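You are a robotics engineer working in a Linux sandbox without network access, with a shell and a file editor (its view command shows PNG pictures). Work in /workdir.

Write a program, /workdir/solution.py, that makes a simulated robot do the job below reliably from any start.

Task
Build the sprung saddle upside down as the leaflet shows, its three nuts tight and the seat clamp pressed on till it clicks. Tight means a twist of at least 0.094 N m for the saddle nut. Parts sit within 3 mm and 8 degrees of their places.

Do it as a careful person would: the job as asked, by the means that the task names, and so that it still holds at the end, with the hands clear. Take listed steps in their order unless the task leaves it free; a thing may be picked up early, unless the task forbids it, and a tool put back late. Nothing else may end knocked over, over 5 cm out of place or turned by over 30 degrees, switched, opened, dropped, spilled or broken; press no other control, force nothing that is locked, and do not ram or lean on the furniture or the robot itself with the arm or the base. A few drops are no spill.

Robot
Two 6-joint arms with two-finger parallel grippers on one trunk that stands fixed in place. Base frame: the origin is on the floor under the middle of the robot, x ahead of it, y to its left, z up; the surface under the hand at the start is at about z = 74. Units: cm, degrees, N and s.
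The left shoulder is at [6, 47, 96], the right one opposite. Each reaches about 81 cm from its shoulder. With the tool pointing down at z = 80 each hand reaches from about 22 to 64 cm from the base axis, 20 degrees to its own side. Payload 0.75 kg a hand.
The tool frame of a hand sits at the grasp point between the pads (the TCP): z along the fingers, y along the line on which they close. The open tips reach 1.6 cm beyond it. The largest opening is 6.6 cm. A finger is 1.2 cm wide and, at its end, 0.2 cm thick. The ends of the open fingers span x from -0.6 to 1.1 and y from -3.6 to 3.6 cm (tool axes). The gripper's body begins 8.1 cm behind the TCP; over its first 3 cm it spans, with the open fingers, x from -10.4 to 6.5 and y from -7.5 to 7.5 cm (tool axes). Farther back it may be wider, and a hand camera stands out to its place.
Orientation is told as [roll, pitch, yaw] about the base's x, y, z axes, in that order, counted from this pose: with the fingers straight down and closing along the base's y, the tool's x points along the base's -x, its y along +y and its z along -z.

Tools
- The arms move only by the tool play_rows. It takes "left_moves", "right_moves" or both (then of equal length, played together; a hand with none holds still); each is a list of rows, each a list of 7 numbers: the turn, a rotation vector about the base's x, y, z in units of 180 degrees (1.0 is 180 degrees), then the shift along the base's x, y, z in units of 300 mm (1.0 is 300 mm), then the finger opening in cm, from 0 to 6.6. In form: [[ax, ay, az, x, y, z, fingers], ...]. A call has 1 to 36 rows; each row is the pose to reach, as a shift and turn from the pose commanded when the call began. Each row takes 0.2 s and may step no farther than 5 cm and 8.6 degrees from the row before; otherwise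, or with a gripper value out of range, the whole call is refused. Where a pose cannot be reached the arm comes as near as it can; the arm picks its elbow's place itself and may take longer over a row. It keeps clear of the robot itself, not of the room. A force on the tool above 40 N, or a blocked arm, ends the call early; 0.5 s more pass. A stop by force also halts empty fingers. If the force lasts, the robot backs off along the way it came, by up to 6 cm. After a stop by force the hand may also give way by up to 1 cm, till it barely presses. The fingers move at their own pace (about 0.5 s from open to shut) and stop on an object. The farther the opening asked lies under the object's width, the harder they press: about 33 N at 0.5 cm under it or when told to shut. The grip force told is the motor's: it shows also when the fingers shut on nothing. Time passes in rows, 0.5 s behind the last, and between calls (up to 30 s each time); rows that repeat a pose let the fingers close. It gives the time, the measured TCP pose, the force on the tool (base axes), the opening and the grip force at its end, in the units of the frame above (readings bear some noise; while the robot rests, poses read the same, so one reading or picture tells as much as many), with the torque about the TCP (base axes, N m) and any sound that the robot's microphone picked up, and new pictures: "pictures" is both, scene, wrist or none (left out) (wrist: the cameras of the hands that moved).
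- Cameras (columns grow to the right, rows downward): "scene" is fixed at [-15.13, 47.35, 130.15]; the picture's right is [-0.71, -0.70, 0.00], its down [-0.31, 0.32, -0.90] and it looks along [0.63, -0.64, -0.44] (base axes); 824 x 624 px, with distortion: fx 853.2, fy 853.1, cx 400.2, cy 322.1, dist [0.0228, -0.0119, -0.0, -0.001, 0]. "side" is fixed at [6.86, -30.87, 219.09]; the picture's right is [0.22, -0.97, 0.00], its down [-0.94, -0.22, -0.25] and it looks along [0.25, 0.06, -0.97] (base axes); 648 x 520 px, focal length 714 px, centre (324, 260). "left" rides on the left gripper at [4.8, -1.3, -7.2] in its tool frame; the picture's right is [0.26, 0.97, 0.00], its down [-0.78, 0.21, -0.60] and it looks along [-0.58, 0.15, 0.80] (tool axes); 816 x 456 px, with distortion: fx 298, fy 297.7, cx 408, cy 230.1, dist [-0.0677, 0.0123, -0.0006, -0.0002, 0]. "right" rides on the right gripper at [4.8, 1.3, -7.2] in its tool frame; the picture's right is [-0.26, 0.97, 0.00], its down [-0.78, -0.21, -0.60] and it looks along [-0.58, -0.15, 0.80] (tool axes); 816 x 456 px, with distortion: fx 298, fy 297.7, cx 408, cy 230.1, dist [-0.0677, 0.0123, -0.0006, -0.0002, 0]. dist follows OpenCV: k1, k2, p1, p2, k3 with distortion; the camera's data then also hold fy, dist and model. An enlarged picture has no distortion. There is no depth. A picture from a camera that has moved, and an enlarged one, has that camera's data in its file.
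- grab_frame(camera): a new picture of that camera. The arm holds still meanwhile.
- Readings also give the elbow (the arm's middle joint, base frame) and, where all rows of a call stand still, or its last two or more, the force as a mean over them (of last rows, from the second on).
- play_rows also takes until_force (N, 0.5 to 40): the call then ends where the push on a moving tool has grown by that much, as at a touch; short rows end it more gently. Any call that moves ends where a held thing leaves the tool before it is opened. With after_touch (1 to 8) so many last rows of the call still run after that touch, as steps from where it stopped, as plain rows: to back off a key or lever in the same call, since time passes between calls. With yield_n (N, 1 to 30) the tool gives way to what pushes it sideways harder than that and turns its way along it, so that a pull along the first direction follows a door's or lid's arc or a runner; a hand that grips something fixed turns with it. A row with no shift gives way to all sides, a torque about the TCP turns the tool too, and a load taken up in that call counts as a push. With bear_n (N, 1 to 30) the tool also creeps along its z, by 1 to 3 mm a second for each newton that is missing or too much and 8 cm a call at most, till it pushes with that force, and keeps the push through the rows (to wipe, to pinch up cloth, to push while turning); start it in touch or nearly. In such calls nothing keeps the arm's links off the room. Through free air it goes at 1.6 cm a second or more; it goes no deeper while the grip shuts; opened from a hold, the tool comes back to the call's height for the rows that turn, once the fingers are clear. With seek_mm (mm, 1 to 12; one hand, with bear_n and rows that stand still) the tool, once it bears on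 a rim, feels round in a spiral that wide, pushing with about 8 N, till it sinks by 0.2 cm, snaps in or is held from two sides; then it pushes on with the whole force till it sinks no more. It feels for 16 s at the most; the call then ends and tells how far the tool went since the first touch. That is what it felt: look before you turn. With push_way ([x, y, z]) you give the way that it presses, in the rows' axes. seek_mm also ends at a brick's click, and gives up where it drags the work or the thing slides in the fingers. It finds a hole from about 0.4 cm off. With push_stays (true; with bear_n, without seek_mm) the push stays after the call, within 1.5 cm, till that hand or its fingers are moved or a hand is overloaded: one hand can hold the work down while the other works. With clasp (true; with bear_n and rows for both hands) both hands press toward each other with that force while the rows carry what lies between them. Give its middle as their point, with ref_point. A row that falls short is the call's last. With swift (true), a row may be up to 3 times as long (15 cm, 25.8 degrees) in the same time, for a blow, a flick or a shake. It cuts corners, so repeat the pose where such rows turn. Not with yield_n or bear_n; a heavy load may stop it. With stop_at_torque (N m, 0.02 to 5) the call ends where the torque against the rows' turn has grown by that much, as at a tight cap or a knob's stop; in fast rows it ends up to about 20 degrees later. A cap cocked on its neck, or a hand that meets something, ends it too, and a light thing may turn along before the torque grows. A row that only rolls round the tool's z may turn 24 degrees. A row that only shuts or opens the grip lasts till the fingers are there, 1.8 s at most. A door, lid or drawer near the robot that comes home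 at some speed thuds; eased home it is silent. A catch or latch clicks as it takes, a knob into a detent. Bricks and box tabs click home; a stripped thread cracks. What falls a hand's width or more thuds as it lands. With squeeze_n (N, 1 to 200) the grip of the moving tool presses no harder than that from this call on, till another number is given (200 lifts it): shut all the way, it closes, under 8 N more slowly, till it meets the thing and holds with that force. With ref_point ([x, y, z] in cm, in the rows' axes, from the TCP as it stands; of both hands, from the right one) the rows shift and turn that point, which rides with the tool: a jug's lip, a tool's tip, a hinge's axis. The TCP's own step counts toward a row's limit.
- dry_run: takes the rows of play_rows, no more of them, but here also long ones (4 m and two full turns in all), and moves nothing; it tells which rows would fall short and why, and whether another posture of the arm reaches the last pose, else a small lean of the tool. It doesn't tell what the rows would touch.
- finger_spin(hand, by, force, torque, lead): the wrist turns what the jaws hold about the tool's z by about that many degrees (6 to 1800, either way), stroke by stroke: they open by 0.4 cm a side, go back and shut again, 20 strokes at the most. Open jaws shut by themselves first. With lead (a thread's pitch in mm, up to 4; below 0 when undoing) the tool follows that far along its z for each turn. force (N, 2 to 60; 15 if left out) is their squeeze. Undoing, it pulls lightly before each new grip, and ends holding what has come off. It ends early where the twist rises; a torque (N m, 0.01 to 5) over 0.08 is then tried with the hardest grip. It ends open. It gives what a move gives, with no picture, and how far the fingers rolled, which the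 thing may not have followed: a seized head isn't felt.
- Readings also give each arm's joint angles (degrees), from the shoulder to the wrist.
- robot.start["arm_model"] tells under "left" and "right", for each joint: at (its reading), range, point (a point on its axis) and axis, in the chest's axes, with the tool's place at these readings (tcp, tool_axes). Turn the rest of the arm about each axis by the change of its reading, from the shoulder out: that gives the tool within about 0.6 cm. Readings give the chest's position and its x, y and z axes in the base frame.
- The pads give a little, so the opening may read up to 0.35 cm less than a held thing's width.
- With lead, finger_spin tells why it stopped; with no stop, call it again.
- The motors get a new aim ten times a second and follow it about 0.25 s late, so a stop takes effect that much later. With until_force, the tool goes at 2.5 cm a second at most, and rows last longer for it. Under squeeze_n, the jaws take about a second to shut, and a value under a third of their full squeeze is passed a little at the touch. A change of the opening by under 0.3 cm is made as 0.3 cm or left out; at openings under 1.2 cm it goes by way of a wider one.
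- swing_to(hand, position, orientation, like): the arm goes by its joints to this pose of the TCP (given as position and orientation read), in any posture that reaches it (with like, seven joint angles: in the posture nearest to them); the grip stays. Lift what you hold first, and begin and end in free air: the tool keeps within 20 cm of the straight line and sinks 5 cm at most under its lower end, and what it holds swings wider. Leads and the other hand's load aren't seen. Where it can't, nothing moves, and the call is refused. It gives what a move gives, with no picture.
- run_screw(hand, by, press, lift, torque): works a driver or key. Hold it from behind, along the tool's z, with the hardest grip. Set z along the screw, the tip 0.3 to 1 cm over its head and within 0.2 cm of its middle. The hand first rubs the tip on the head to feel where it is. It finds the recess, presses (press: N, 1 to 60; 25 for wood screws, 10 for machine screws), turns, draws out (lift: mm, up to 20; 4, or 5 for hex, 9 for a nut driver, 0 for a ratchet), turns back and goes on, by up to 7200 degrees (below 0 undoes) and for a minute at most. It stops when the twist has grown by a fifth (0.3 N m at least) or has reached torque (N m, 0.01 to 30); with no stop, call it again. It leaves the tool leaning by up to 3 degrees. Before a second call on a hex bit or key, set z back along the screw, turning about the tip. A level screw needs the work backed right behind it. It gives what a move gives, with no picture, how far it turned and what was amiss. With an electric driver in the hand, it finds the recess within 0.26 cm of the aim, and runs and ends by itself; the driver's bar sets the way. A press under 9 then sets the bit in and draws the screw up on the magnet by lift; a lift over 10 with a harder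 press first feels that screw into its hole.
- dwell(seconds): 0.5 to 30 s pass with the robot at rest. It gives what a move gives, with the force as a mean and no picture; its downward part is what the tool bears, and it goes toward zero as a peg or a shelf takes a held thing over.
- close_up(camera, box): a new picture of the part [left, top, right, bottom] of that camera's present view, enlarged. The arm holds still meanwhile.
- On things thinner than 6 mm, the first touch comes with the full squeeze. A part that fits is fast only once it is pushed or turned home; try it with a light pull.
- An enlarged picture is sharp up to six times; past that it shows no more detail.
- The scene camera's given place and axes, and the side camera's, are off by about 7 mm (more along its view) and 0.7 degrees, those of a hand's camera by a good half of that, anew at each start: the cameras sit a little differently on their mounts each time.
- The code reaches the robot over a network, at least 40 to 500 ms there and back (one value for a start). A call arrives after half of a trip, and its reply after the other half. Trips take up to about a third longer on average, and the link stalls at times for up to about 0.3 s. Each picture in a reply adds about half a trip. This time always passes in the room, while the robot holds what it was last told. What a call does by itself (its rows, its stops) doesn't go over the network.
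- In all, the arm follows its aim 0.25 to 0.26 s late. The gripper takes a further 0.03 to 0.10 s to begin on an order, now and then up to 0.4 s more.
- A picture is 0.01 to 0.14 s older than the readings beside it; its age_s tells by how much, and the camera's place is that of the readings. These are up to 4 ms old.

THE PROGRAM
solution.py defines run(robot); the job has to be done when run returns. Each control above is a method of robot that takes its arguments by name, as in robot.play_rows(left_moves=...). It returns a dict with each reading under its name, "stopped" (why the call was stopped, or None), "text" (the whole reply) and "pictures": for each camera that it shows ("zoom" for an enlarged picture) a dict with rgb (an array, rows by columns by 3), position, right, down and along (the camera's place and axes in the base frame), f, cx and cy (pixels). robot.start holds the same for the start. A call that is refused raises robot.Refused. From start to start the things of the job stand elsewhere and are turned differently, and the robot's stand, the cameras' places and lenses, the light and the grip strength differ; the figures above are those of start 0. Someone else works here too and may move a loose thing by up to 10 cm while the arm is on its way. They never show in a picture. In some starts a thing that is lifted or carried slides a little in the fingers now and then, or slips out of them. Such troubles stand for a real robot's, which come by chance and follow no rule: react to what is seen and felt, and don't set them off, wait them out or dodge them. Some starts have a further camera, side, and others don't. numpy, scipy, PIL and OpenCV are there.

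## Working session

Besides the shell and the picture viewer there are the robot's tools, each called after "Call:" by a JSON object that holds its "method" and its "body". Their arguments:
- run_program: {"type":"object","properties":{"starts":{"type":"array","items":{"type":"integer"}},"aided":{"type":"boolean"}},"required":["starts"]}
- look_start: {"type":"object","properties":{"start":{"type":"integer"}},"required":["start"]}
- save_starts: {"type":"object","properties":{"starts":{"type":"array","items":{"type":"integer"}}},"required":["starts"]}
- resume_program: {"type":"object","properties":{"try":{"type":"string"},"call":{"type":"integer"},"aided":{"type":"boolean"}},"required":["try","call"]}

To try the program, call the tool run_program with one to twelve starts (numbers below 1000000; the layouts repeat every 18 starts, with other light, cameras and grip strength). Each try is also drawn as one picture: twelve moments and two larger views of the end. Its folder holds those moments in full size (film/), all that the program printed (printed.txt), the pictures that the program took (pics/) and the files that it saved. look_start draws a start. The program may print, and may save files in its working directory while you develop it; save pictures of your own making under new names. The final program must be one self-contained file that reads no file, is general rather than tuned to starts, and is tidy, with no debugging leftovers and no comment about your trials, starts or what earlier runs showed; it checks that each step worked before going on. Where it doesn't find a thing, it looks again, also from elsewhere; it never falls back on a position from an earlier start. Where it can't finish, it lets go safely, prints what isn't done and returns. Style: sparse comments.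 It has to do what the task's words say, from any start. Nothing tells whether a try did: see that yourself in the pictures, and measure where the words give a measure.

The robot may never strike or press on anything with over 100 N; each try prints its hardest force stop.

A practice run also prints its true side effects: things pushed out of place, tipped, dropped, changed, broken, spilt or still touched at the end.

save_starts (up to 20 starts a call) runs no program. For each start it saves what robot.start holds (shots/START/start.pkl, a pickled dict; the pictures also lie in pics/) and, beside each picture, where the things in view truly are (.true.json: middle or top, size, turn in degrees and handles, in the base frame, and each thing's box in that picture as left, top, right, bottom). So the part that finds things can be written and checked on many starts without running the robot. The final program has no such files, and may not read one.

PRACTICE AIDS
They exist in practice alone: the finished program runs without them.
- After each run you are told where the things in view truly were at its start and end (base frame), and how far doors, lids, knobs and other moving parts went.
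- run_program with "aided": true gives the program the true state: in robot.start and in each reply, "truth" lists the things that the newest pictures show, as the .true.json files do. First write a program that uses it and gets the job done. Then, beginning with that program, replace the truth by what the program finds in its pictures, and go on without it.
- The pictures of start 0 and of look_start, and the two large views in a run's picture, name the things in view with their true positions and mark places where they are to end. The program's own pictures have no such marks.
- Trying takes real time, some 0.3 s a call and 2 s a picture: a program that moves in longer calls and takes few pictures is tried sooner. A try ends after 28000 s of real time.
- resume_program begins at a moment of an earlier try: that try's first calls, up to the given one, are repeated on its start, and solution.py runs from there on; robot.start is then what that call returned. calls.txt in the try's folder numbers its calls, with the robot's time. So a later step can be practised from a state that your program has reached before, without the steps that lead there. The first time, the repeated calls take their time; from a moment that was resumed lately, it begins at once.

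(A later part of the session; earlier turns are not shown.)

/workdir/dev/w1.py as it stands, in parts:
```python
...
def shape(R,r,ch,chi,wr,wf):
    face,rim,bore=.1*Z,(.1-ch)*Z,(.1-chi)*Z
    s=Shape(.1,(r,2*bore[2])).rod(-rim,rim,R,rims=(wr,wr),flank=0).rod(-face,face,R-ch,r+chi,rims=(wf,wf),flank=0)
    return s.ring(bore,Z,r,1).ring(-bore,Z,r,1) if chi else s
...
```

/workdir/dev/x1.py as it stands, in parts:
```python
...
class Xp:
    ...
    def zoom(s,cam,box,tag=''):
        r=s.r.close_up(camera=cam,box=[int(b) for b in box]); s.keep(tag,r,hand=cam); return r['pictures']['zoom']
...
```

View /workdir/runs/036_start1011/film.png

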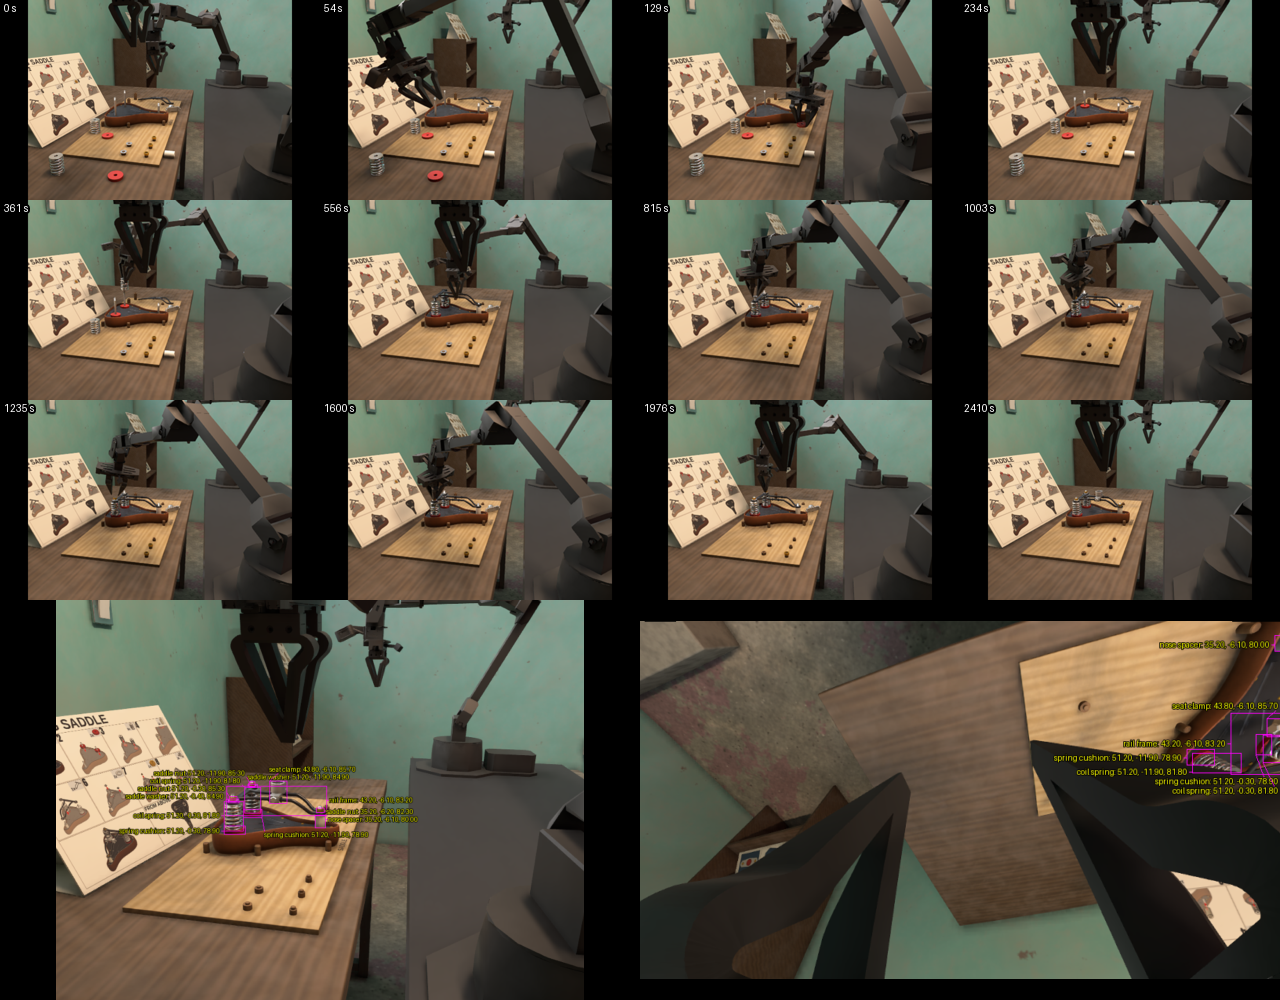

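View /workdir/runs/036_start1018/film.png

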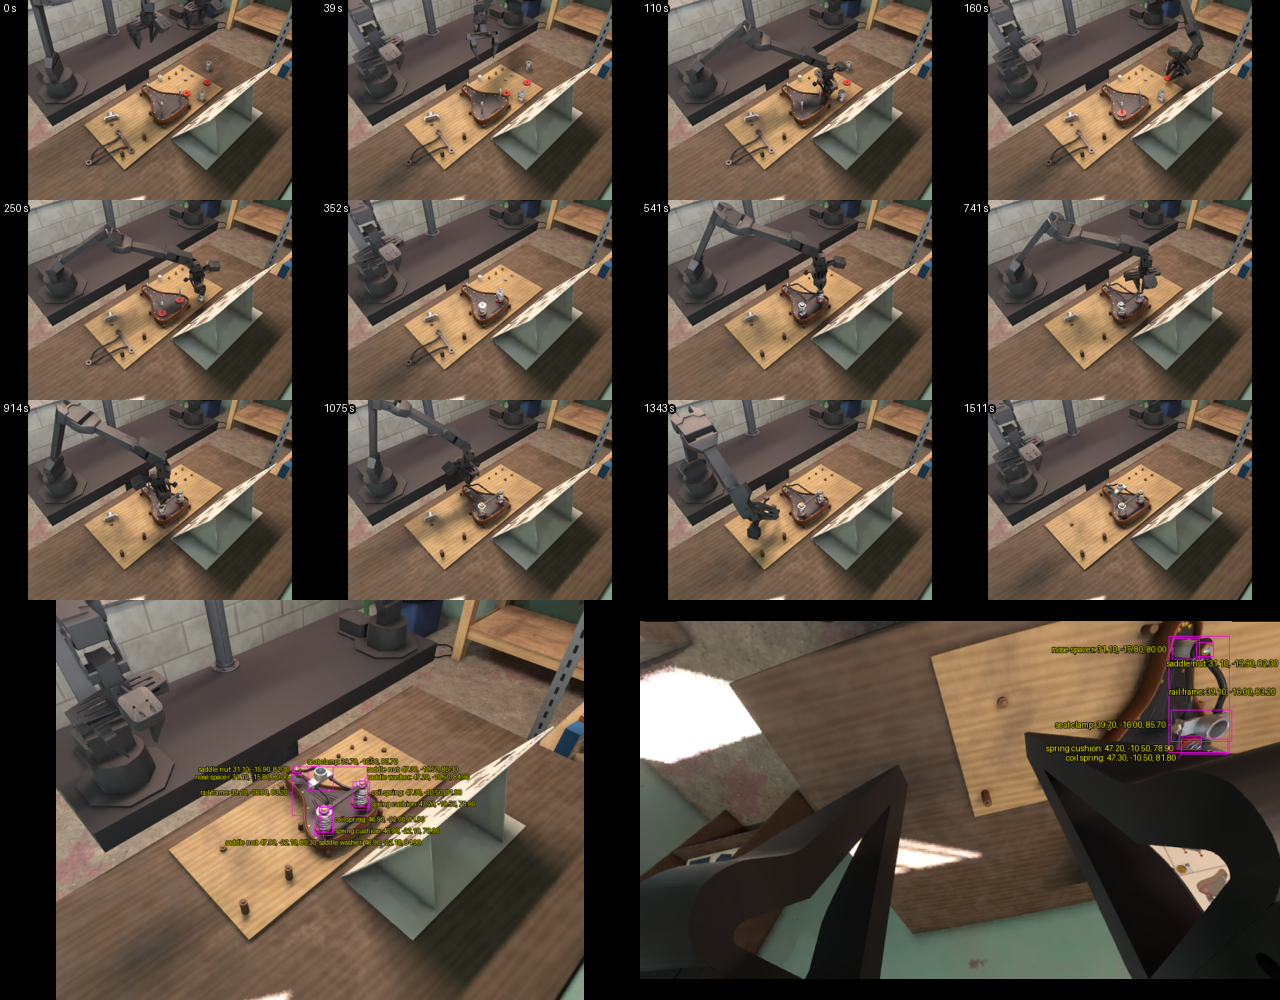

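```bash
cd /workdir && cat src/c_models.py && grep -n "clamp\|CLAMP" src/*.py | head -80
```

```text
# ---------------------------------------------------------------- models
# Everything is placed in the board's frame: its middle is the origin, heights count from the floor.

TABLE, BOARD_TOP, PLATE, TIP, WIDE = 74.0, 74.9, 78.5, 1.6, 6.6
DOWN = np.diag([-1.0, 1, -1])
STUDS = {"left": np.array([7.2, 6.8, 86.1]), "right": np.array([7.2, -4.8, 86.1]), "nose": np.array([-8.8, 1.0, 83.1])}
NUT_PEGS = [np.array([-10.5, y, 75.7]) for y in (18.0, 23.5, 29.0)]
WASHER_PEGS = [np.array([-3.5, y, 75.7]) for y in (23.5, 29.0)]


def finger(side):
    def corner(front, outer, z):
        back = TIP - z
        return np.array([0.87 + 0.204 * back if front else -0.12 - 0.338 * back,
                         side * (0.092 * back + outer * (0.146 + 0.336 * back)), z])

    shape = Shape(0.15).block([corner(front, outer, z) for front in (0, 1) for outer in (0, 1) for z in (TIP, -5)])
    shape.block(grid((-2.9, 2.75), (side * 0.6, side * 2.6), (-5, -8)))
    shape.line([corner(0, 0, -4), corner(0, 0, TIP)]).line([corner(1, 1, TIP), corner(1, 1, -3.8)])
    shape.line([corner(0, 0, TIP), corner(1, 0, TIP), corner(1, 1, TIP)], step=0.05)
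    return shape.rod((1.91, side * 0.6, -5.02), (1.91, side * 2.55, -5.02), 0.89, rims=(0, 0.3))


def fingers(opening, T=np.eye(4)):
    return [(shape, T @ pose((0, side * opening / 2, 0))) for side, shape in FINGERS.items()]


def gripper_body():
    shape = Shape(1.0)
    for spans in (((-3, 3), (-7.5, 7.5), (-7.2, -11)), ((-10.6, 0), (-2.6, 2.6), (-9.8, -16)),
                  ((2, 6.8), (-3, 3), (-6.3, -10)), ((-3.5, 3.5), (-3.5, 3.5), (-11, -23))):
        shape.block(grid(*spans))
    return shape


def hexagon(r):
    return r * np.array([[np.cos(a), np.sin(a), 0] for a in np.arange(6) * 60 * DEG])


def board():
    shape = Shape(0.3).block(grid((-15, 15), (-32.5, 32.5), (TABLE, BOARD_TOP)))
    for z, weight in ((BOARD_TOP, 1), (TABLE, 0.3)):
        shape.line([(x, y, z) for x, y in ((-15, -32.5), (15, -32.5), (15, 32.5), (-15, 32.5))], weight, True, 0.5)
    pegs = [(x, 1 + side * y, 76.83, 0.58) for x, y in ((11.5, 8.76), (1.41, 7.89), (-11.46, 2.72)) for side in (1, -1)]
    pegs += [(*peg, 0.55) for peg in NUT_PEGS] + [(*peg, 0.7) for peg in WASHER_PEGS]
    for x, y, z, r in pegs:
        shape.rod((x, y, BOARD_TOP), (x, y, z), r, rims=(1, 0.3))
    for x, y, z in ((9.7, -17.7, 78.5), (9.7, -29.3, 78.5), (-6.3, -23.5, 75.7)):
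        shape.rod((x, y, BOARD_TOP), (x, y, z), 0.8).rod((x, y, z), (x, y, z + 0.4), 0.37, rims=(0, 0.5), flank=0)
    return shape


def saddle():
    shape = Shape(0.2)
    rivets = [(10.73, 5.2), (10.85, -1.88), (9.51, 9.22), (9.81, -6.82), (7.39, 9.75), (8.03, -7.83), (3.49, 8.0),
              (4.3, -6.61), (-0.89, 4.43), (0.04, -3.22), (-5.76, 2.42), (-4.86, -0.64), (-9.52, 2.04), (-8.9, -0.1),
              (-11.25, 1.67), (-11.08, 0.24)]
    for x, y in rivets:
        shape.ring(np.array([x, y, 78.63]), Z, 0.26)
    for top in STUDS.values():
        shape.rod((*top[:2], PLATE), top - 0.1 * Z, 0.4, rims=(0.3, 0), flank=0.5).ring(top, Z, 0.31)
    for a, b in (((-6.6, 1), (4, 1)), ((-1, 2.58), (4, 4.42)), ((-1, -0.58), (4, -2.42)), ((10, 3.8), (10, -1.8))):
        for side in (0.3, -0.3):
            shape.line(np.c_[[a, b], [PLATE, PLATE]] + side * np.cross(Z, unit([*np.subtract(b, a), 0])), 0.3, step=0.4)
    half = np.array([(11.43, 0), (11.34, 2.72), (11.04, 5.5), (10.52, 7.45), (9.77, 8.8), (8.37, 9.5), (6.71, 9.42),
                     (4.82, 8.84), (2.89, 7.65), (0.88, 6.08), (-1.06, 4.45), (-2.77, 3.25), (-4.67, 2.52),
                     (-6.79, 2.03), (-9.16, 1.84), (-10.97, 1.62), (-12.04, 1.15), (-12.58, 0)])
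    knots = np.vstack([half, half[-2::-1] * [1, -1]]) + [0.22, 1.0]
    way = np.r_[0, np.cumsum(norm(np.diff(knots, axis=0), axis=1) ** 0.5)]
    rim, at = CubicSpline(way, knots, bc_type="periodic"), np.linspace(0, way[-1], 160, endpoint=False)

    def loop(out, z):
        return np.c_[rim(at) + out * unit(rim(at, 1))[:, ::-1] * [1, -1], np.full(len(at), z)]

    shape.line(loop(0, 79.28), closed=True, step=0.4).line(loop(0.29, 79.28), 0.5, closed=True, step=0.4)
    loops = np.array([loop(0.08, PLATE), loop(0.08, 79.25), loop(0.24, 79.25), loop(0.5, 76.5)])
    for i in range(0, len(at), 5):
        shape.block(loops[:, [i, (i + 5) % len(at)]].reshape(-1, 3))
    for outline in (((11.2, 6), (8.2, 9.3), (5.2, 8.5), (-2.3, 3)), ((-2, 2.3), (-12, 1.5))):
        shape.block([(x, 1 + side * y, z) for x, y in outline for side in (1, -1) for z in (75.5, PLATE)])
    return shape


def leaflet():
    face = np.array([[-9.65, -21, TABLE], [-9.65, 21, TABLE], [3.75, 21, 100.5], [3.75, -21, 100.5]])
    shape = Shape(0.8).line(face, closed=True)
    for low, high in itertools.pairwise(np.linspace(0, 1, 14)):
        front = np.vstack([face[:2] + u * (face[:1:-1] - face[:2]) for u in (low, high)])
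        shape.block(np.vstack([front, front * [0, 1, 1] + 9.65 * X]))
    return shape


def rail_frame():
    shape = Shape(0.2).box((-0.58, -4.8, 0.08), (0.58, 4.8, 0.42), (0.5, 1, 0))
    for eye in FRAME_EYES:
        shape.rod(eye, eye + 0.5 * Z, 1.17, 0.48)
    rail = np.array([(0, 3.44, 0.26), (-1.3, 2.88, 0.3), (-2.6, 2.42, 0.29), (-4, 2.22, 0.29), (-10.7, 2.2, 0.29),
                     (-11.8, 2.15, -0.23), (-13, 1.93, -1.12), (-14.1, 1.45, -2.14), (-15.1, 0.91, -2.46)])
    for side in (1, -1):
        for a, b in itertools.pairwise(rail * [1, side, 1]):
            shape.rod(a, b, 0.32, rims=(0, 0))
        for x in (-6.17, -8.61):
            shape.rod((x - 0.09, side * 2.2, 0.29), (x + 0.09, side * 2.2, 0.29), 0.52, rims=(0.5, 0.5))
    return shape


def seat_clamp():
    shape = Shape(0.15).box((-0.98, -2.97, -0.77), (0.98, 2.97, -0.24)).rod(-0.24 * Z, 1.75 * Z, 1.45)
    shape.ring(1.75 * Z, Z, 1.11)
    jaw = (2.98, -0.77), (2.98, -1.72), (2.77, -1.72), (2.63, -1.43), (2.63, -0.77)
    for side in (1, -1):
        shape.prism([(-0.98, side * y, z) for y, z in jaw], 1.96 * X, (1, 1, 0.5))
        shape.prism(hexagon(0.66)[:, [1, 2, 0]] + [0, side * 3.11, -0.97], side * 0.33 * Y, (0.5, 0.5, 0.5))
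    return shape


def coil_spring():
    shape = Shape(0.15).rod(-2.2 * Z, 2.2 * Z, 1.77, rims=(0, 0), flank=0.5)
    for side in (1, -1):
        shape.rod(side * 2.28 * Z, side * 2.5 * Z, 1.69, rims=(0.4, 1), flank=0).ring(side * 2.5 * Z, Z, 0.49, 1.5)
    return shape


def hex_nut():
    shape = Shape(0.08, (0.42, 0.64)).prism(hexagon(0.76) - 0.32 * Z, 0.64 * Z, (1, 1, 0.5))
    return shape.ring(0.32 * Z, Z, 0.42).ring(-0.32 * Z, Z, 0.42)


def bush(r, height, step):
    """A round part with chamfers round its rim and its bore."""
    face, rim, bore = ((height / 2 - chamfer) * Z for chamfer in (0, 0.04, 0.08))
    shape = Shape(step, (0.44, 2 * bore[2])).rod(-rim, rim, r).rod(-face, face, r - 0.04, 0.52, rims=(0, 0), flank=0)
    return shape.ring(bore, Z, 0.44, 1.5).ring(-bore, Z, 0.44, 1.5)


def flat_washer():
    return Shape(0.1, (0.48, 0.2)).rod(-0.1 * Z, 0.1 * Z, 0.97, 0.48, flank=0)


FINGERS = {side: finger(side) for side in (1, -1)}
FRAME_EYES = np.array([(0, 5.8, 0), (0, -5.8, 0), (-16, 0, -2.8)])
BODY, BOARD, SADDLE, LEAFLET = gripper_body(), board(), saddle(), leaflet()


class Kind:
    """A kind of part. It is gripped across its y, with a point of the pads (so far behind their ends) at its spot.

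    sides: how many ways round it can be gripped; rests: its pitch when it lies on a floor;
    release: how far over its seat it is let go; sink: how far the fingers go on past the planned grip.
    """

    def __init__(self, name, shape, count, width, spot, behind, sides, rests, release, squeeze=15, sink=0.0):
        self.name, self.shape, self.count, self.width = name, shape, count, width
        self.release, self.squeeze, self.sink = release, squeeze, sink
        self.spot, self.pad = np.array(spot, float), np.array([0.38, 0, TIP - behind])
        self.gap = min(width + 1.2, WIDE)
        self.turns = np.array([spin(Z, a) @ spin(Y, b) for a in np.arange(sides) * 360 / sides
                               for b in (0, 180)[:1 + (sides > 2)]])
        self.corners = np.vstack(shape.hulls)
        self.middle = (self.corners.min(0) + self.corners.max(0)) / 2
        self.radius = norm(self.corners - self.middle, axis=1).max()
        self.sides, self.rests, self.flat = sides, rests, behind == 0
        self.leans = [22] * self.flat
        self.grips = np.array([self.grip(lean) for lean in (0, 12, 25, 35, 45, 65, 90, -12, -25, -35, -45, -65)])

    def grip(self, lean):
        """The hand's pose in the part's frame. Flat parts are taken with the lower corner of the fingers' ends."""
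        along = self.flat * 0.3 * np.clip(lean / 25, -1, 1)
        raised = self.spot + self.flat * (0.5 - abs(along)) * abs(np.sin(lean * DEG)) * Z
        return pose(raised) @ spin(Y, lean) @ pose(R=DOWN) @ pose(along * X - self.pad)

    def laid(self, T, floor):
        return shifted(T, (floor - carry(T, self.corners)[:, 2].min()) * Z)

    def postures(self, step, rests=None):
        """The ways that it can lie on a floor at height 0, with its middle over the origin."""
        for rest in rests or self.rests:
            period = 360 / self.sides if rest == 0 else 180 if self.sides > 2 and rest == 90 else 360
            for yaw in np.arange(0, period, 60 if rest in self.leans else step):
                yield self.laid(spin(Z, yaw) @ spin(Y, rest) @ pose(-self.middle), 0)


CUSHION = Kind("cushion", bush(1.99, 0.8, 0.2), 2, 4.0, (0, 0, -0.2), 0, 24, [0], 0.5, squeeze=13)
SPRING = Kind("spring", coil_spring(), 2, 3.54, (0, 0, 1.2), 0.4, 24, [0, 90], 0.25, squeeze=20)
SPACER = Kind("spacer", bush(1.0, 3, 0.12), 1, 2.0, (0, 0, 0.6), 0.4, 24, [0, 90], 0.25, squeeze=25)
WASHER = Kind("washer", flat_washer(), 2, 1.94, (0, 0, -0.03), 0, 24, [0], 0.6, squeeze=25, sink=0.35)
NUT = Kind("nut", hex_nut(), 3, 1.31, (0, 0, -0.2), 0, 6, [0], -0.1, squeeze=25, sink=0.15)
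FRAME = Kind("rail frame", rail_frame(), 1, 5.04, (-7.4, 0, 0.29), 0.6, 1, [10], 0.25, squeeze=30)
CLAMP = Kind("seat clamp", seat_clamp(), 1, 2.9, (0, 0, 0.65), 0.4, 2, [0, 90, 73], 0.1, squeeze=30)
FRAME.grips = np.array([pose((x, 0, 0.29)) @ spin(Z, yaw) @ pose(-FRAME.spot) @ FRAME.grip(lean)
                        for x in (-7.4, -4.8) for yaw in (0, 180) for lean in (0, 15, -15, 30, -30)])
KINDS = FRAME, CUSHION, SPRING, SPACER, WASHER, NUT, CLAMP
ROBOT = Shape(1.0).block(grid((-20, 17), (-70, 70), (TABLE, 83.5)))
ANY_PART = Shape(1.0).block(grid((-25, 45), (-70, 70), (TABLE, 80)))
ANY_LEAFLET = Shape(1.0).block(grid((22, 45), (-40, 45), (TABLE, 102)))
ANY_WAY = np.array([spin(Z, yaw) for yaw in range(0, 360, 15)])


class Seat:
    """A part's place on the saddle. Its holes meet their studs when it is `drop` over that place."""

    def __init__(self, name, kind, place, holes, drop):
        self.name, self.kind, self.T, self.drop = name, kind, pose(place), drop
        self.holes = carry(self.T, holes)
        self.turns = ANY_WAY if kind is NUT else kind.turns


def on_stud(kind, stud, z):
    top, under = STUDS[stud], kind.corners[:, 2].min()
    return Seat(f"{kind.name} on the {stud} stud", kind, (*top[:2], z), [under * Z], top[2] - z - under)


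# A nut slips over the plain end of its stud, and is screwed down from there.
NUT_TRAVEL, PITCH, TIGHT = 0.72, 0.125, 0.094
FRAME_SEAT = Seat("rail frame", FRAME, (7.2, 1, 84.3), FRAME_EYES, 1.8)
SEATS = [
    *(on_stud(kind, stud, z) for kind, z in ((CUSHION, 78.9), (SPRING, 81.8)) for stud in ("right", "left")),
    on_stud(SPACER, "nose", 80.0),
    FRAME_SEAT,
    *(on_stud(WASHER, stud, 84.9) for stud in ("right", "left")),
    *(on_stud(NUT, stud, STUDS[stud][2] - 0.06) for stud in ("left", "right", "nose")),
    Seat("seat clamp", CLAMP, (-0.13, 1, 85.68), [(0, 2.7, -1.72), (0, -2.7, -1.72)], 0.7),
]
src/c_models.py:109:def seat_clamp():
src/c_models.py:191:CLAMP = Kind("seat clamp", seat_clamp(), 1, 2.9, (0, 0, 0.65), 0.4, 2, [0, 90, 73], 0.1, squeeze=30)
src/c_models.py:194:KINDS = FRAME, CUSHION, SPRING, SPACER, WASHER, NUT, CLAMP
src/c_models.py:224:    Seat("seat clamp", CLAMP, (-0.13, 1, 85.68), [(0, 2.7, -1.72), (0, -2.7, -1.72)], 0.7),
src/f_site.py:75:        axes = (1, 2) if part.kind is CLAMP else [2]
src/h_job.py:160:        rests, rolls = rests_near(part, 35, 0.6), {NUT: (0, 20, 40), CLAMP: (0, 9, -9)}.get(kind, [0])
src/i_steps.py:41:                                 12 if kind is CLAMP else 30)
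src/i_steps.py:57:        if seat.kind is CLAMP:
src/i_steps.py:105:        if kind is CLAMP:
src/i_steps.py:145:        """Presses the held clamp until it is heard to click."""
src/i_steps.py:148:            raise Trouble("the seat clamp does not straddle the rails")
src/i_steps.py:156:            raise Trouble("the seat clamp did not click")
```

```bash
cd /workdir && ls runs/036_start1018/pics | tail -20; ls shots | head -30; ls shots/0 shots/0/pics 2>/dev/null; ls *.png dev/*.png 2>/dev/null | head -50
```

```text
979_right.json
979_right.png
980_zoom.json
980_zoom.png
982_right.json
982_right.png
983_zoom.json
983_zoom.png
986_right.json
986_right.png
987_zoom.json
987_zoom.png
990_right.json
990_right.png
991_zoom.json
991_zoom.png
994_right.json
994_right.png
995_zoom.json
995_zoom.png
0
1
10
11
12
13
14
15
16
17
2
3
4
5
6
7
8
9
shots/0:
pics
start.pkl

shots/0/pics:
000_left.json
000_left.png
000_left.true.json
000_right.json
000_right.png
000_right.true.json
000_scene.json
000_scene.png
000_scene.true.json
000_side.json
000_side.png
000_side.true.json
```

```bash
cd /workdir && python - <<'E'
import glob,cv2,numpy as np,re
ims=[]
for s in (1018,1012,1023):
    fs=sorted(glob.glob(f'runs/036_start{s}/pics/*zoom.png'),key=lambda p:int(re.findall(r'(\d+)_zoom',p)[0]))[-3:]
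    row=[]
    for f in fs:
        im=cv2.imread(f); k=min(520/im.shape[1],400/im.shape[0]); im=cv2.resize(im,None,fx=k,fy=k,interpolation=cv2.INTER_AREA)
        c=np.zeros((400,520,3),np.uint8); c[:im.shape[0],:im.shape[1]]=im
        cv2.putText(c,f'{s} '+f.split('/')[-1],(5,18),0,0.55,(0,255,255),1); row.append(c)
    ims.append(np.hstack(row))
cv2.imwrite('/tmp/clamps.png',np.vstack(ims))
E
```

```text
(no output)
```

View /tmp/clamps.png

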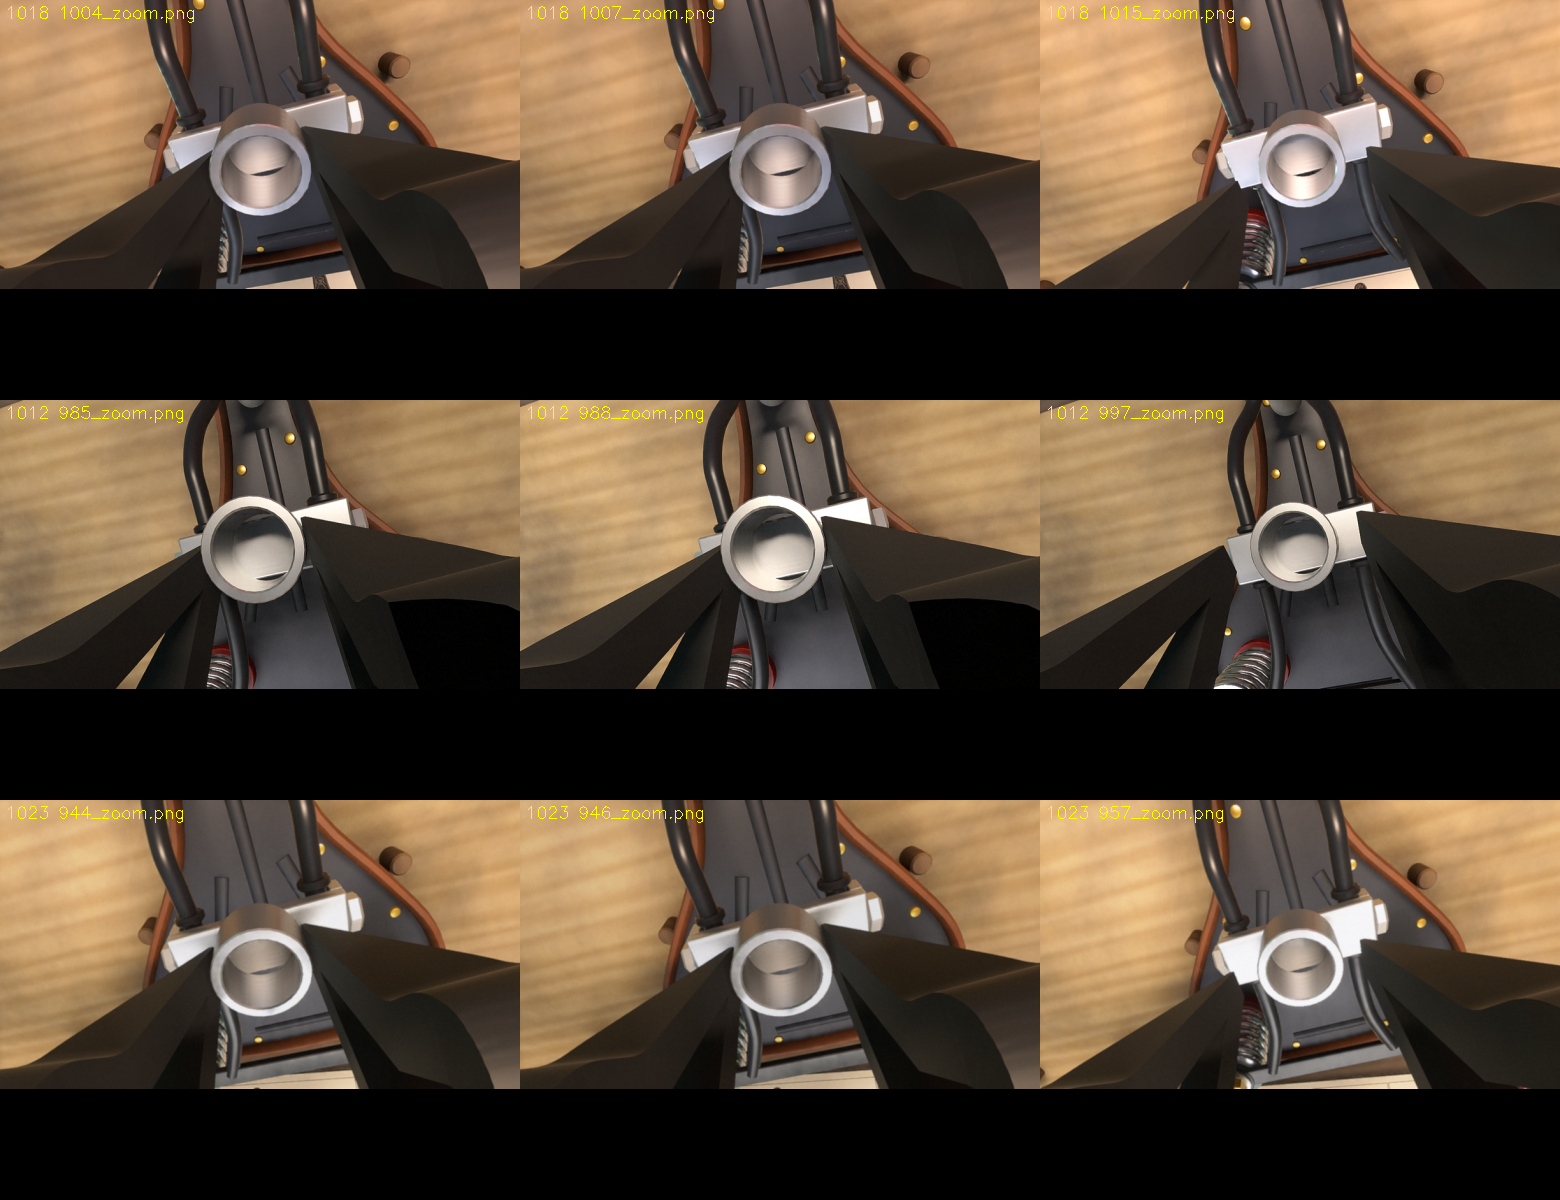

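```bash
cd /workdir && cat src/i_steps.py
```

```text
# ---------------------------------------------------------------- the steps

class Job(Worker):
    def persist(self, action, tries):
        for attempt in range(tries):
            try:
                if attempt:
                    self.recover()
                return action(attempt)
            except FAULTS + (self.robot.Refused,) as trouble:
                print(trouble)
                last = trouble
        raise Trouble(last)

    def install(self, seat):
        part = None

        def go_on(attempt):
            nonlocal part
            if part in self.site.parts:
                self.find_nut_anew(part, seat)
            else:
                part = self.check_seat(self.mount(seat, regrip=attempt % 4 == 3), seat)
            if seat.kind is NUT:
                self.tighten(part, seat)

        self.persist(go_on, 20 if seat.kind is NUT else 14)

    def bring(self, seat, regrip):
        """Takes a part, by way of other places if need be, and carries it to over its seat."""
        kind, arm = seat.kind, self.working
        if regrip and arm and arm.held:
            self.set_down(arm)
        for _ in range(5):
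            if not (arm and arm.held):
                self.search()
            T = shifted(self.site.saddle @ seat.T, max(kind.release, 0) * Z)
            goal = stand = Stand(self.arms, self.site.relief(arm and arm.held), kind, T, seat.turns, seat.drop + 1,
                                 12 if kind is CLAMP else 30)
            if arm and arm.held:
                self.feel_grip(arm)
            else:
                arm, stand = self.take(kind, goal)
            hand = self.hand_for(arm, goal) if stand is goal else None
            if hand is not None:
                self.travel(arm, shifted(hand, (seat.drop + 1.7) * Z))
                return arm
            self.set_down(arm, None if stand is goal else stand)
        raise Trouble(f"the {kind.name} could not be brought")

    def aim_at(self, arm, seat, level=True, least=0.2):
        """The hand pose that would put the held part on its seat, and the part's holes in the hand's frame."""
        site, views = self.site, self.feel_grip(arm, least)[1]
        host = site.saddle
        if seat.kind is CLAMP:
            frame = next(part for part in site.parts if part.kind is FRAME)
            site.refit(frame, views, (0.2, 0.2, 0.5), (0.1, 0.1, 0.02), (10, 6, 4, 3))
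            host = frame.T @ inv(FRAME_SEAT.T)
        hand = self.aligned(arm, arm.hand(), host @ seat.T, level)
        return hand, carry(inv(hand) @ host, seat.holes)

    def thread(self, arm, seat):
        """Gets the held part's holes over their studs; tells the hand's pose for the seat, and the holes."""
        kind = seat.kind
        for over, across in ((0.8, 0.15), (0.35, 0.06)):
            hand, holes = self.aim_at(arm, seat)
            self.settle(arm, shifted(hand, (seat.drop + over) * Z), holes, across, tries=6)
        wriggles, past = ((0.42, 0.1), (0.6, 0.18), (0.8, 0.1)), 0.24
        if kind is FRAME:
            wriggles, past = ((0.42, 0.1), (0.9, 0.13), (1.0, 0.22)), 0.6
        for depth, radius in wriggles:
            arm.wriggle(shifted(hand, max(seat.drop - depth, -0.15) * Z), holes.mean(0), radius)
            hand, holes = self.aim_at(arm, seat, level=not kind.flat)
            (aside, over), tilt = miss(arm, hand, holes), norm(arm.held.T[:2, 2])
            if aside > 0.35 or tilt > 0.35:
                break
            if aside < 0.3 and over + 0.5 * tilt < seat.drop - past:
                return hand, holes
        raise Trouble(f"the {kind.name} did not go on")

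    def lower(self, arm, seat, hand, holes):
        """Takes a threaded part down to just over its seat. Where it sticks, it is straightened and worked down."""
        kind, release = seat.kind, seat.kind.release
        for height in [h for h in (seat.drop - 2.5, seat.drop - 5) if h > release + 0.5] + [release]:
            if miss(arm, hand, holes)[1] > height + 0.25:
                arm.glide(shifted(hand, height * Z), 2.5, learn=False)
        for radius in (0.12, 0.22, 0.22, None):
            hand, holes = self.aim_at(arm, seat, level=not kind.flat, least=-np.inf)
            aside, over = miss(arm, hand, holes)
            if aside < 0.35 and over < release + 0.35:
                return
            if aside > 0.6 or radius is None:
                raise Trouble(f"the {kind.name} does not go down")
            arm.wriggle(shifted(hand, max(release - radius, over - 1.5) * Z), holes.mean(0), radius)

    def mount(self, seat, regrip):
        """Slips a part over its studs or rails, takes it down and lets it go."""
        kind, arm = seat.kind, self.bring(seat, regrip)
        hand, holes = self.thread(arm, seat)
        if kind is not NUT and miss(arm, hand, holes)[1] > kind.release + 0.25:
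            self.lower(arm, seat, hand, holes)
        part = arm.held
        if kind is CLAMP:
            self.snap(arm, seat)
        part.fitted = True
        try:
            self.let_go(arm, np.clip(seat.drop + 1, 2, 4))
        except Trouble as trouble:
            print(trouble)
        saddle = self.site.saddle
        part.T = pose(carry(saddle, seat.T[:3, 3]), (part.T if kind is NUT else saddle)[:3, :3])
        return part

    def measure_seated(self, part, seat, views):
        """How well a mounted part matches the pictures, how far it is from its seat, and its pose."""
        believed, tries = part.T, []
        holes = carry(inv(seat.T), seat.holes)
        for rise, pitch in itertools.product((0, 0.4, 0.9), (0, 4, -4) if part.kind is FRAME else [0]):
            part.T = nudged(believed, np.r_[pitch * DEG * Y, rise * Z], part.place)
            self.site.refit(part, views, (3, 3, 6), (0.1, 0.1, 0.3))
            score = self.site.refit(part, views, (3, 3, 6), (0.1, 0.1, 0.3), (4, 3))
            off = abs(carry(part.T, holes) - carry(believed, holes)).max()
            tries.append((score - 0.03 * (off > 0.3), off, part.T))
            part.T = believed
        return max(tries, key=score_of)

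    def check_seat(self, part, seat):
        """Looks, from several places if need be, whether a part sits on its seat. If not, it counts as loose again."""
        arm, site, views = self.working, self.site, []
        for attempt in range(3):
            if attempt:
                self.persist(lambda _: self.look_round(arm, part.place[None], 100, 1, register=False), 3)
            views += site.look(arm, part, 3)[1:]
            score, off, T = self.measure_seated(part, seat, views)
            if score > 0.4 and off < 0.3:
                return part
        part.fitted, part.T = False, T
        if score < 0.4:
            self.lose(part, "is not seen on its seat")
        raise Trouble(f"the {seat.name} is not home")

    def snap(self, arm, seat):
        """Presses the held clamp until it is heard to click."""
        aside, over = miss(arm, *self.aim_at(arm, seat))
        if aside > 0.25 or over > 0.45:
            raise Trouble("the seat clamp does not straddle the rails")
        for newtons in range(18, 50, 4):
            arm.press(newtons)
            clicked = any(sound in str(arm.reply.get("heard")) for sound in ("snap", "click"))
            if clicked or arm.reply[arm.side + "_ft_force"][2] > 34:
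                break
        arm.play([*np.linspace(arm.aim, arm.lead(arm.q, 0), 4)[1:]])
        if not clicked:
            raise Trouble("the seat clamp did not click")

    def find_nut(self, arm, nut, seat):
        """Measures a nut on its stud, and tells by how many degrees it is behind its believed turn."""
        site = self.site
        whole, close = site.look(arm, nut, 2.4)
        believed = pose((*carry(site.saddle, seat.T[:3, 3])[:2], nut.place[2]), nut.T[:3, :3])
        postures = [pose(believed[:3, 3]) @ spin(Z, yaw_of(believed) + behind) for behind in range(0, 60, 10)]

        def fit_from(T, roughly_first):
            nut.T = T
            if roughly_first:
                site.refit(nut, [whole], (0.5, 0.5, 10), (0.15, 0.15, 0.1), (6, 3))
            return site.refit(nut, [close], (0.5, 0.5, 10), 0.1, (14, 8, 5, 3)), nut.T

        tries = [fit_from(T, True) for T in postures[::2]]
        if max(map(score_of, tries)) < 0.55:
            close.screens, steps = close.fingers, np.arange(-0.6, 0.61, 0.04)
            found = best_places([Scan(close, 4)], NUT.shape, postures, grid(steps, steps, [0]), 80)
            tries += [fit_from(T, False) for _, T in found[:3]]
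        score, T = max(tries, key=score_of)
        if score < 0.4:
            nut.T = believed
            raise Trouble("the nut is not seen on its stud")
        nut.T = pose(T[:3, 3]) @ spin(Z, yaw_of(T))
        return (yaw_of(T) - yaw_of(believed) + 10) % 60 - 10

    def find_nut_anew(self, nut, seat):
        """Looks from other places whether a nut is still on its stud."""
        for _ in range(3):
            self.look_round(self.working, nut.place[None], 100, 1, register=False)
            with contextlib.suppress(Trouble):
                return self.find_nut(self.working, nut, seat)
        self.lose(nut, "has come off its stud")

    def grip_nut(self, arm, hand, leeway, squeeze):
        """Closes the fingers on two flats; a little higher if they meet something."""
        for rise in (0, 0.1, 0.2):
            if self.settle(arm, shifted(hand, rise * Z), NUT.pad, 0.1, leeway):
                arm.set_fingers(0.0, squeeze_n=squeeze)
                if arm.has(NUT):
                    return
                arm.set_fingers(2.3)
            arm.trim[:] = 0
        raise Trouble("the fingers do not get round the nut")

    def tighten(self, nut, seat):
        """Screws a nut down stroke by stroke, until it stands under a twist well over the one asked for."""
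        lean, frame, arm = min(((*spanner_pose(arm, nut.place), arm) for arm in self.arms), key=score_of)
        if frame is None:
            raise Trouble("the nut is out of reach")
        span = 300 if lean <= 4 else 120 if lean <= 14 else 60
        clear_of_rails = (yaw_of(frame) + 130) % 180 - 130 if lean <= 4 else 0
        seated, drags, stiff, wanted = seat.T[2, 3] - NUT_TRAVEL, [0.03], False, 2.5 * TIGHT

        def grip():
            """The roll that puts the fingers on two flats, the hand's pose, and the leeway in height."""
            first = clear_of_rails - 35 if stiff else -span / 2 - 15
            roll = (yaw_of(frame) - yaw_of(nut.T) - first) % 60 + first
            high = max(nut.place[2], seated + 0.35 * np.sin(lean * DEG))
            low = min(max(nut.place[2] - 0.5, seated - 0.22 + 1.1 * np.sin(lean * DEG)), high - 0.22)
            place = (*nut.place[:2], (low + high) / 2)
            return roll, pose(place) @ frame @ spin(Z, roll) @ pose(-NUT.pad), (high - low) / 2

        self.travel(arm, shifted(grip()[1], 2 * Z), 2.3)
        for _ in range(20 + 3600 // span):
            if self.find_nut(arm, nut, seat) > 15 and not stiff and nut.place[2] < seated + 0.2:
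                stiff = True
                arm.roll((arm.joints(grip()[1]) - arm.q)[5] / DEG)
                continue
            roll, hand, leeway = grip()
            self.grip_nut(arm, hand, leeway, 200 if stiff else 14)
            start, twist, centre = arm.q[5], 0.0, carry(arm.hand(), NUT.pad)
            if stiff:
                twist = self.try_twist(arm, wanted + np.median(drags)) - np.median(drags)
                stiff = twist > 0.6 * TIGHT
            else:
                stiff = self.stroke(arm, span / 2 - roll, centre)
                drags += [] if stiff else [arm.twist()]
            turned = (arm.q[5] - start) / DEG
            arm.set_fingers(2.3)
            arm.glide(shifted(arm.hand(), 0.9 * Z), learn=False)
            sunk = np.clip(nut.place[2] - seated, 0, PITCH * abs(turned) / 360)
            nut.T = shifted(nut.T @ spin(Z, -turned), -sunk * Z)
            if twist > wanted:
                self.find_nut(arm, nut, seat)
                if nut.place[2] < seated + 0.15:
                    print(f"{seat.name}: tightened with {twist:.2f} N m")
                    return
            wanted = max(wanted - 0.025 * (twist > 1.3 * TIGHT), 1.4 * TIGHT)
            arm.roll((arm.joints(grip()[1]) - arm.q)[5] / DEG)
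        raise Trouble("the nut does not get tight")

    @staticmethod
    def stroke(arm, degrees, centre):
        """Tells whether a rising twist ended it."""
        try:
            arm.screw(degrees, centre, stop_at_torque=0.08)
        except Stopped:
            return True
        return False

    @staticmethod
    def try_twist(arm, enough):
        """Turns on in small steps until the fingers begin to give, and tells the highest twist over three steps."""
        twists, opening = [0.0, 0.0], arm.opening
        while len(twists) < 16 and np.mean(twists[-3:]) < enough and abs(arm.opening - opening) < 0.14:
            arm.roll(2, rest=3)
            twists.append(arm.twist())
        return np.convolve(twists, np.ones(3) / 3).max()

    def finish(self):
        """Puts down what is still held, and takes the hand away."""
        arm = self.working
        if arm:
            self.persist(lambda attempt: self.recover(), 3)
            self.persist(lambda attempt: arm.held and self.set_down(arm), 3)
            self.persist(lambda attempt: self.park(arm), 3)


def miss(arm, hand, holes):
    """How far the holes are beside, and over, where they would be with the hand at that pose."""
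    off = carry(arm.hand(), holes) - carry(hand, holes)
    return norm(off[:, :2], axis=1).max(), off[:, 2].max()


def yaw_of(T):
    return np.arctan2(-T[0, 1], T[1, 1]) / DEG


def run(robot):
    job, left = Job(robot), list(SEATS)
    try:
        job.take_stock()
        while left:
            job.install(left[0])
            print("done:", left.pop(0).name)
    except FAULTS + (robot.Refused,) as trouble:
        print(f"gave up ({trouble}); not done:", ", ".join(seat.name for seat in left))
    try:
        job.finish()
    except Trouble as trouble:
        print(f"the hand could not be cleared ({trouble})")
```

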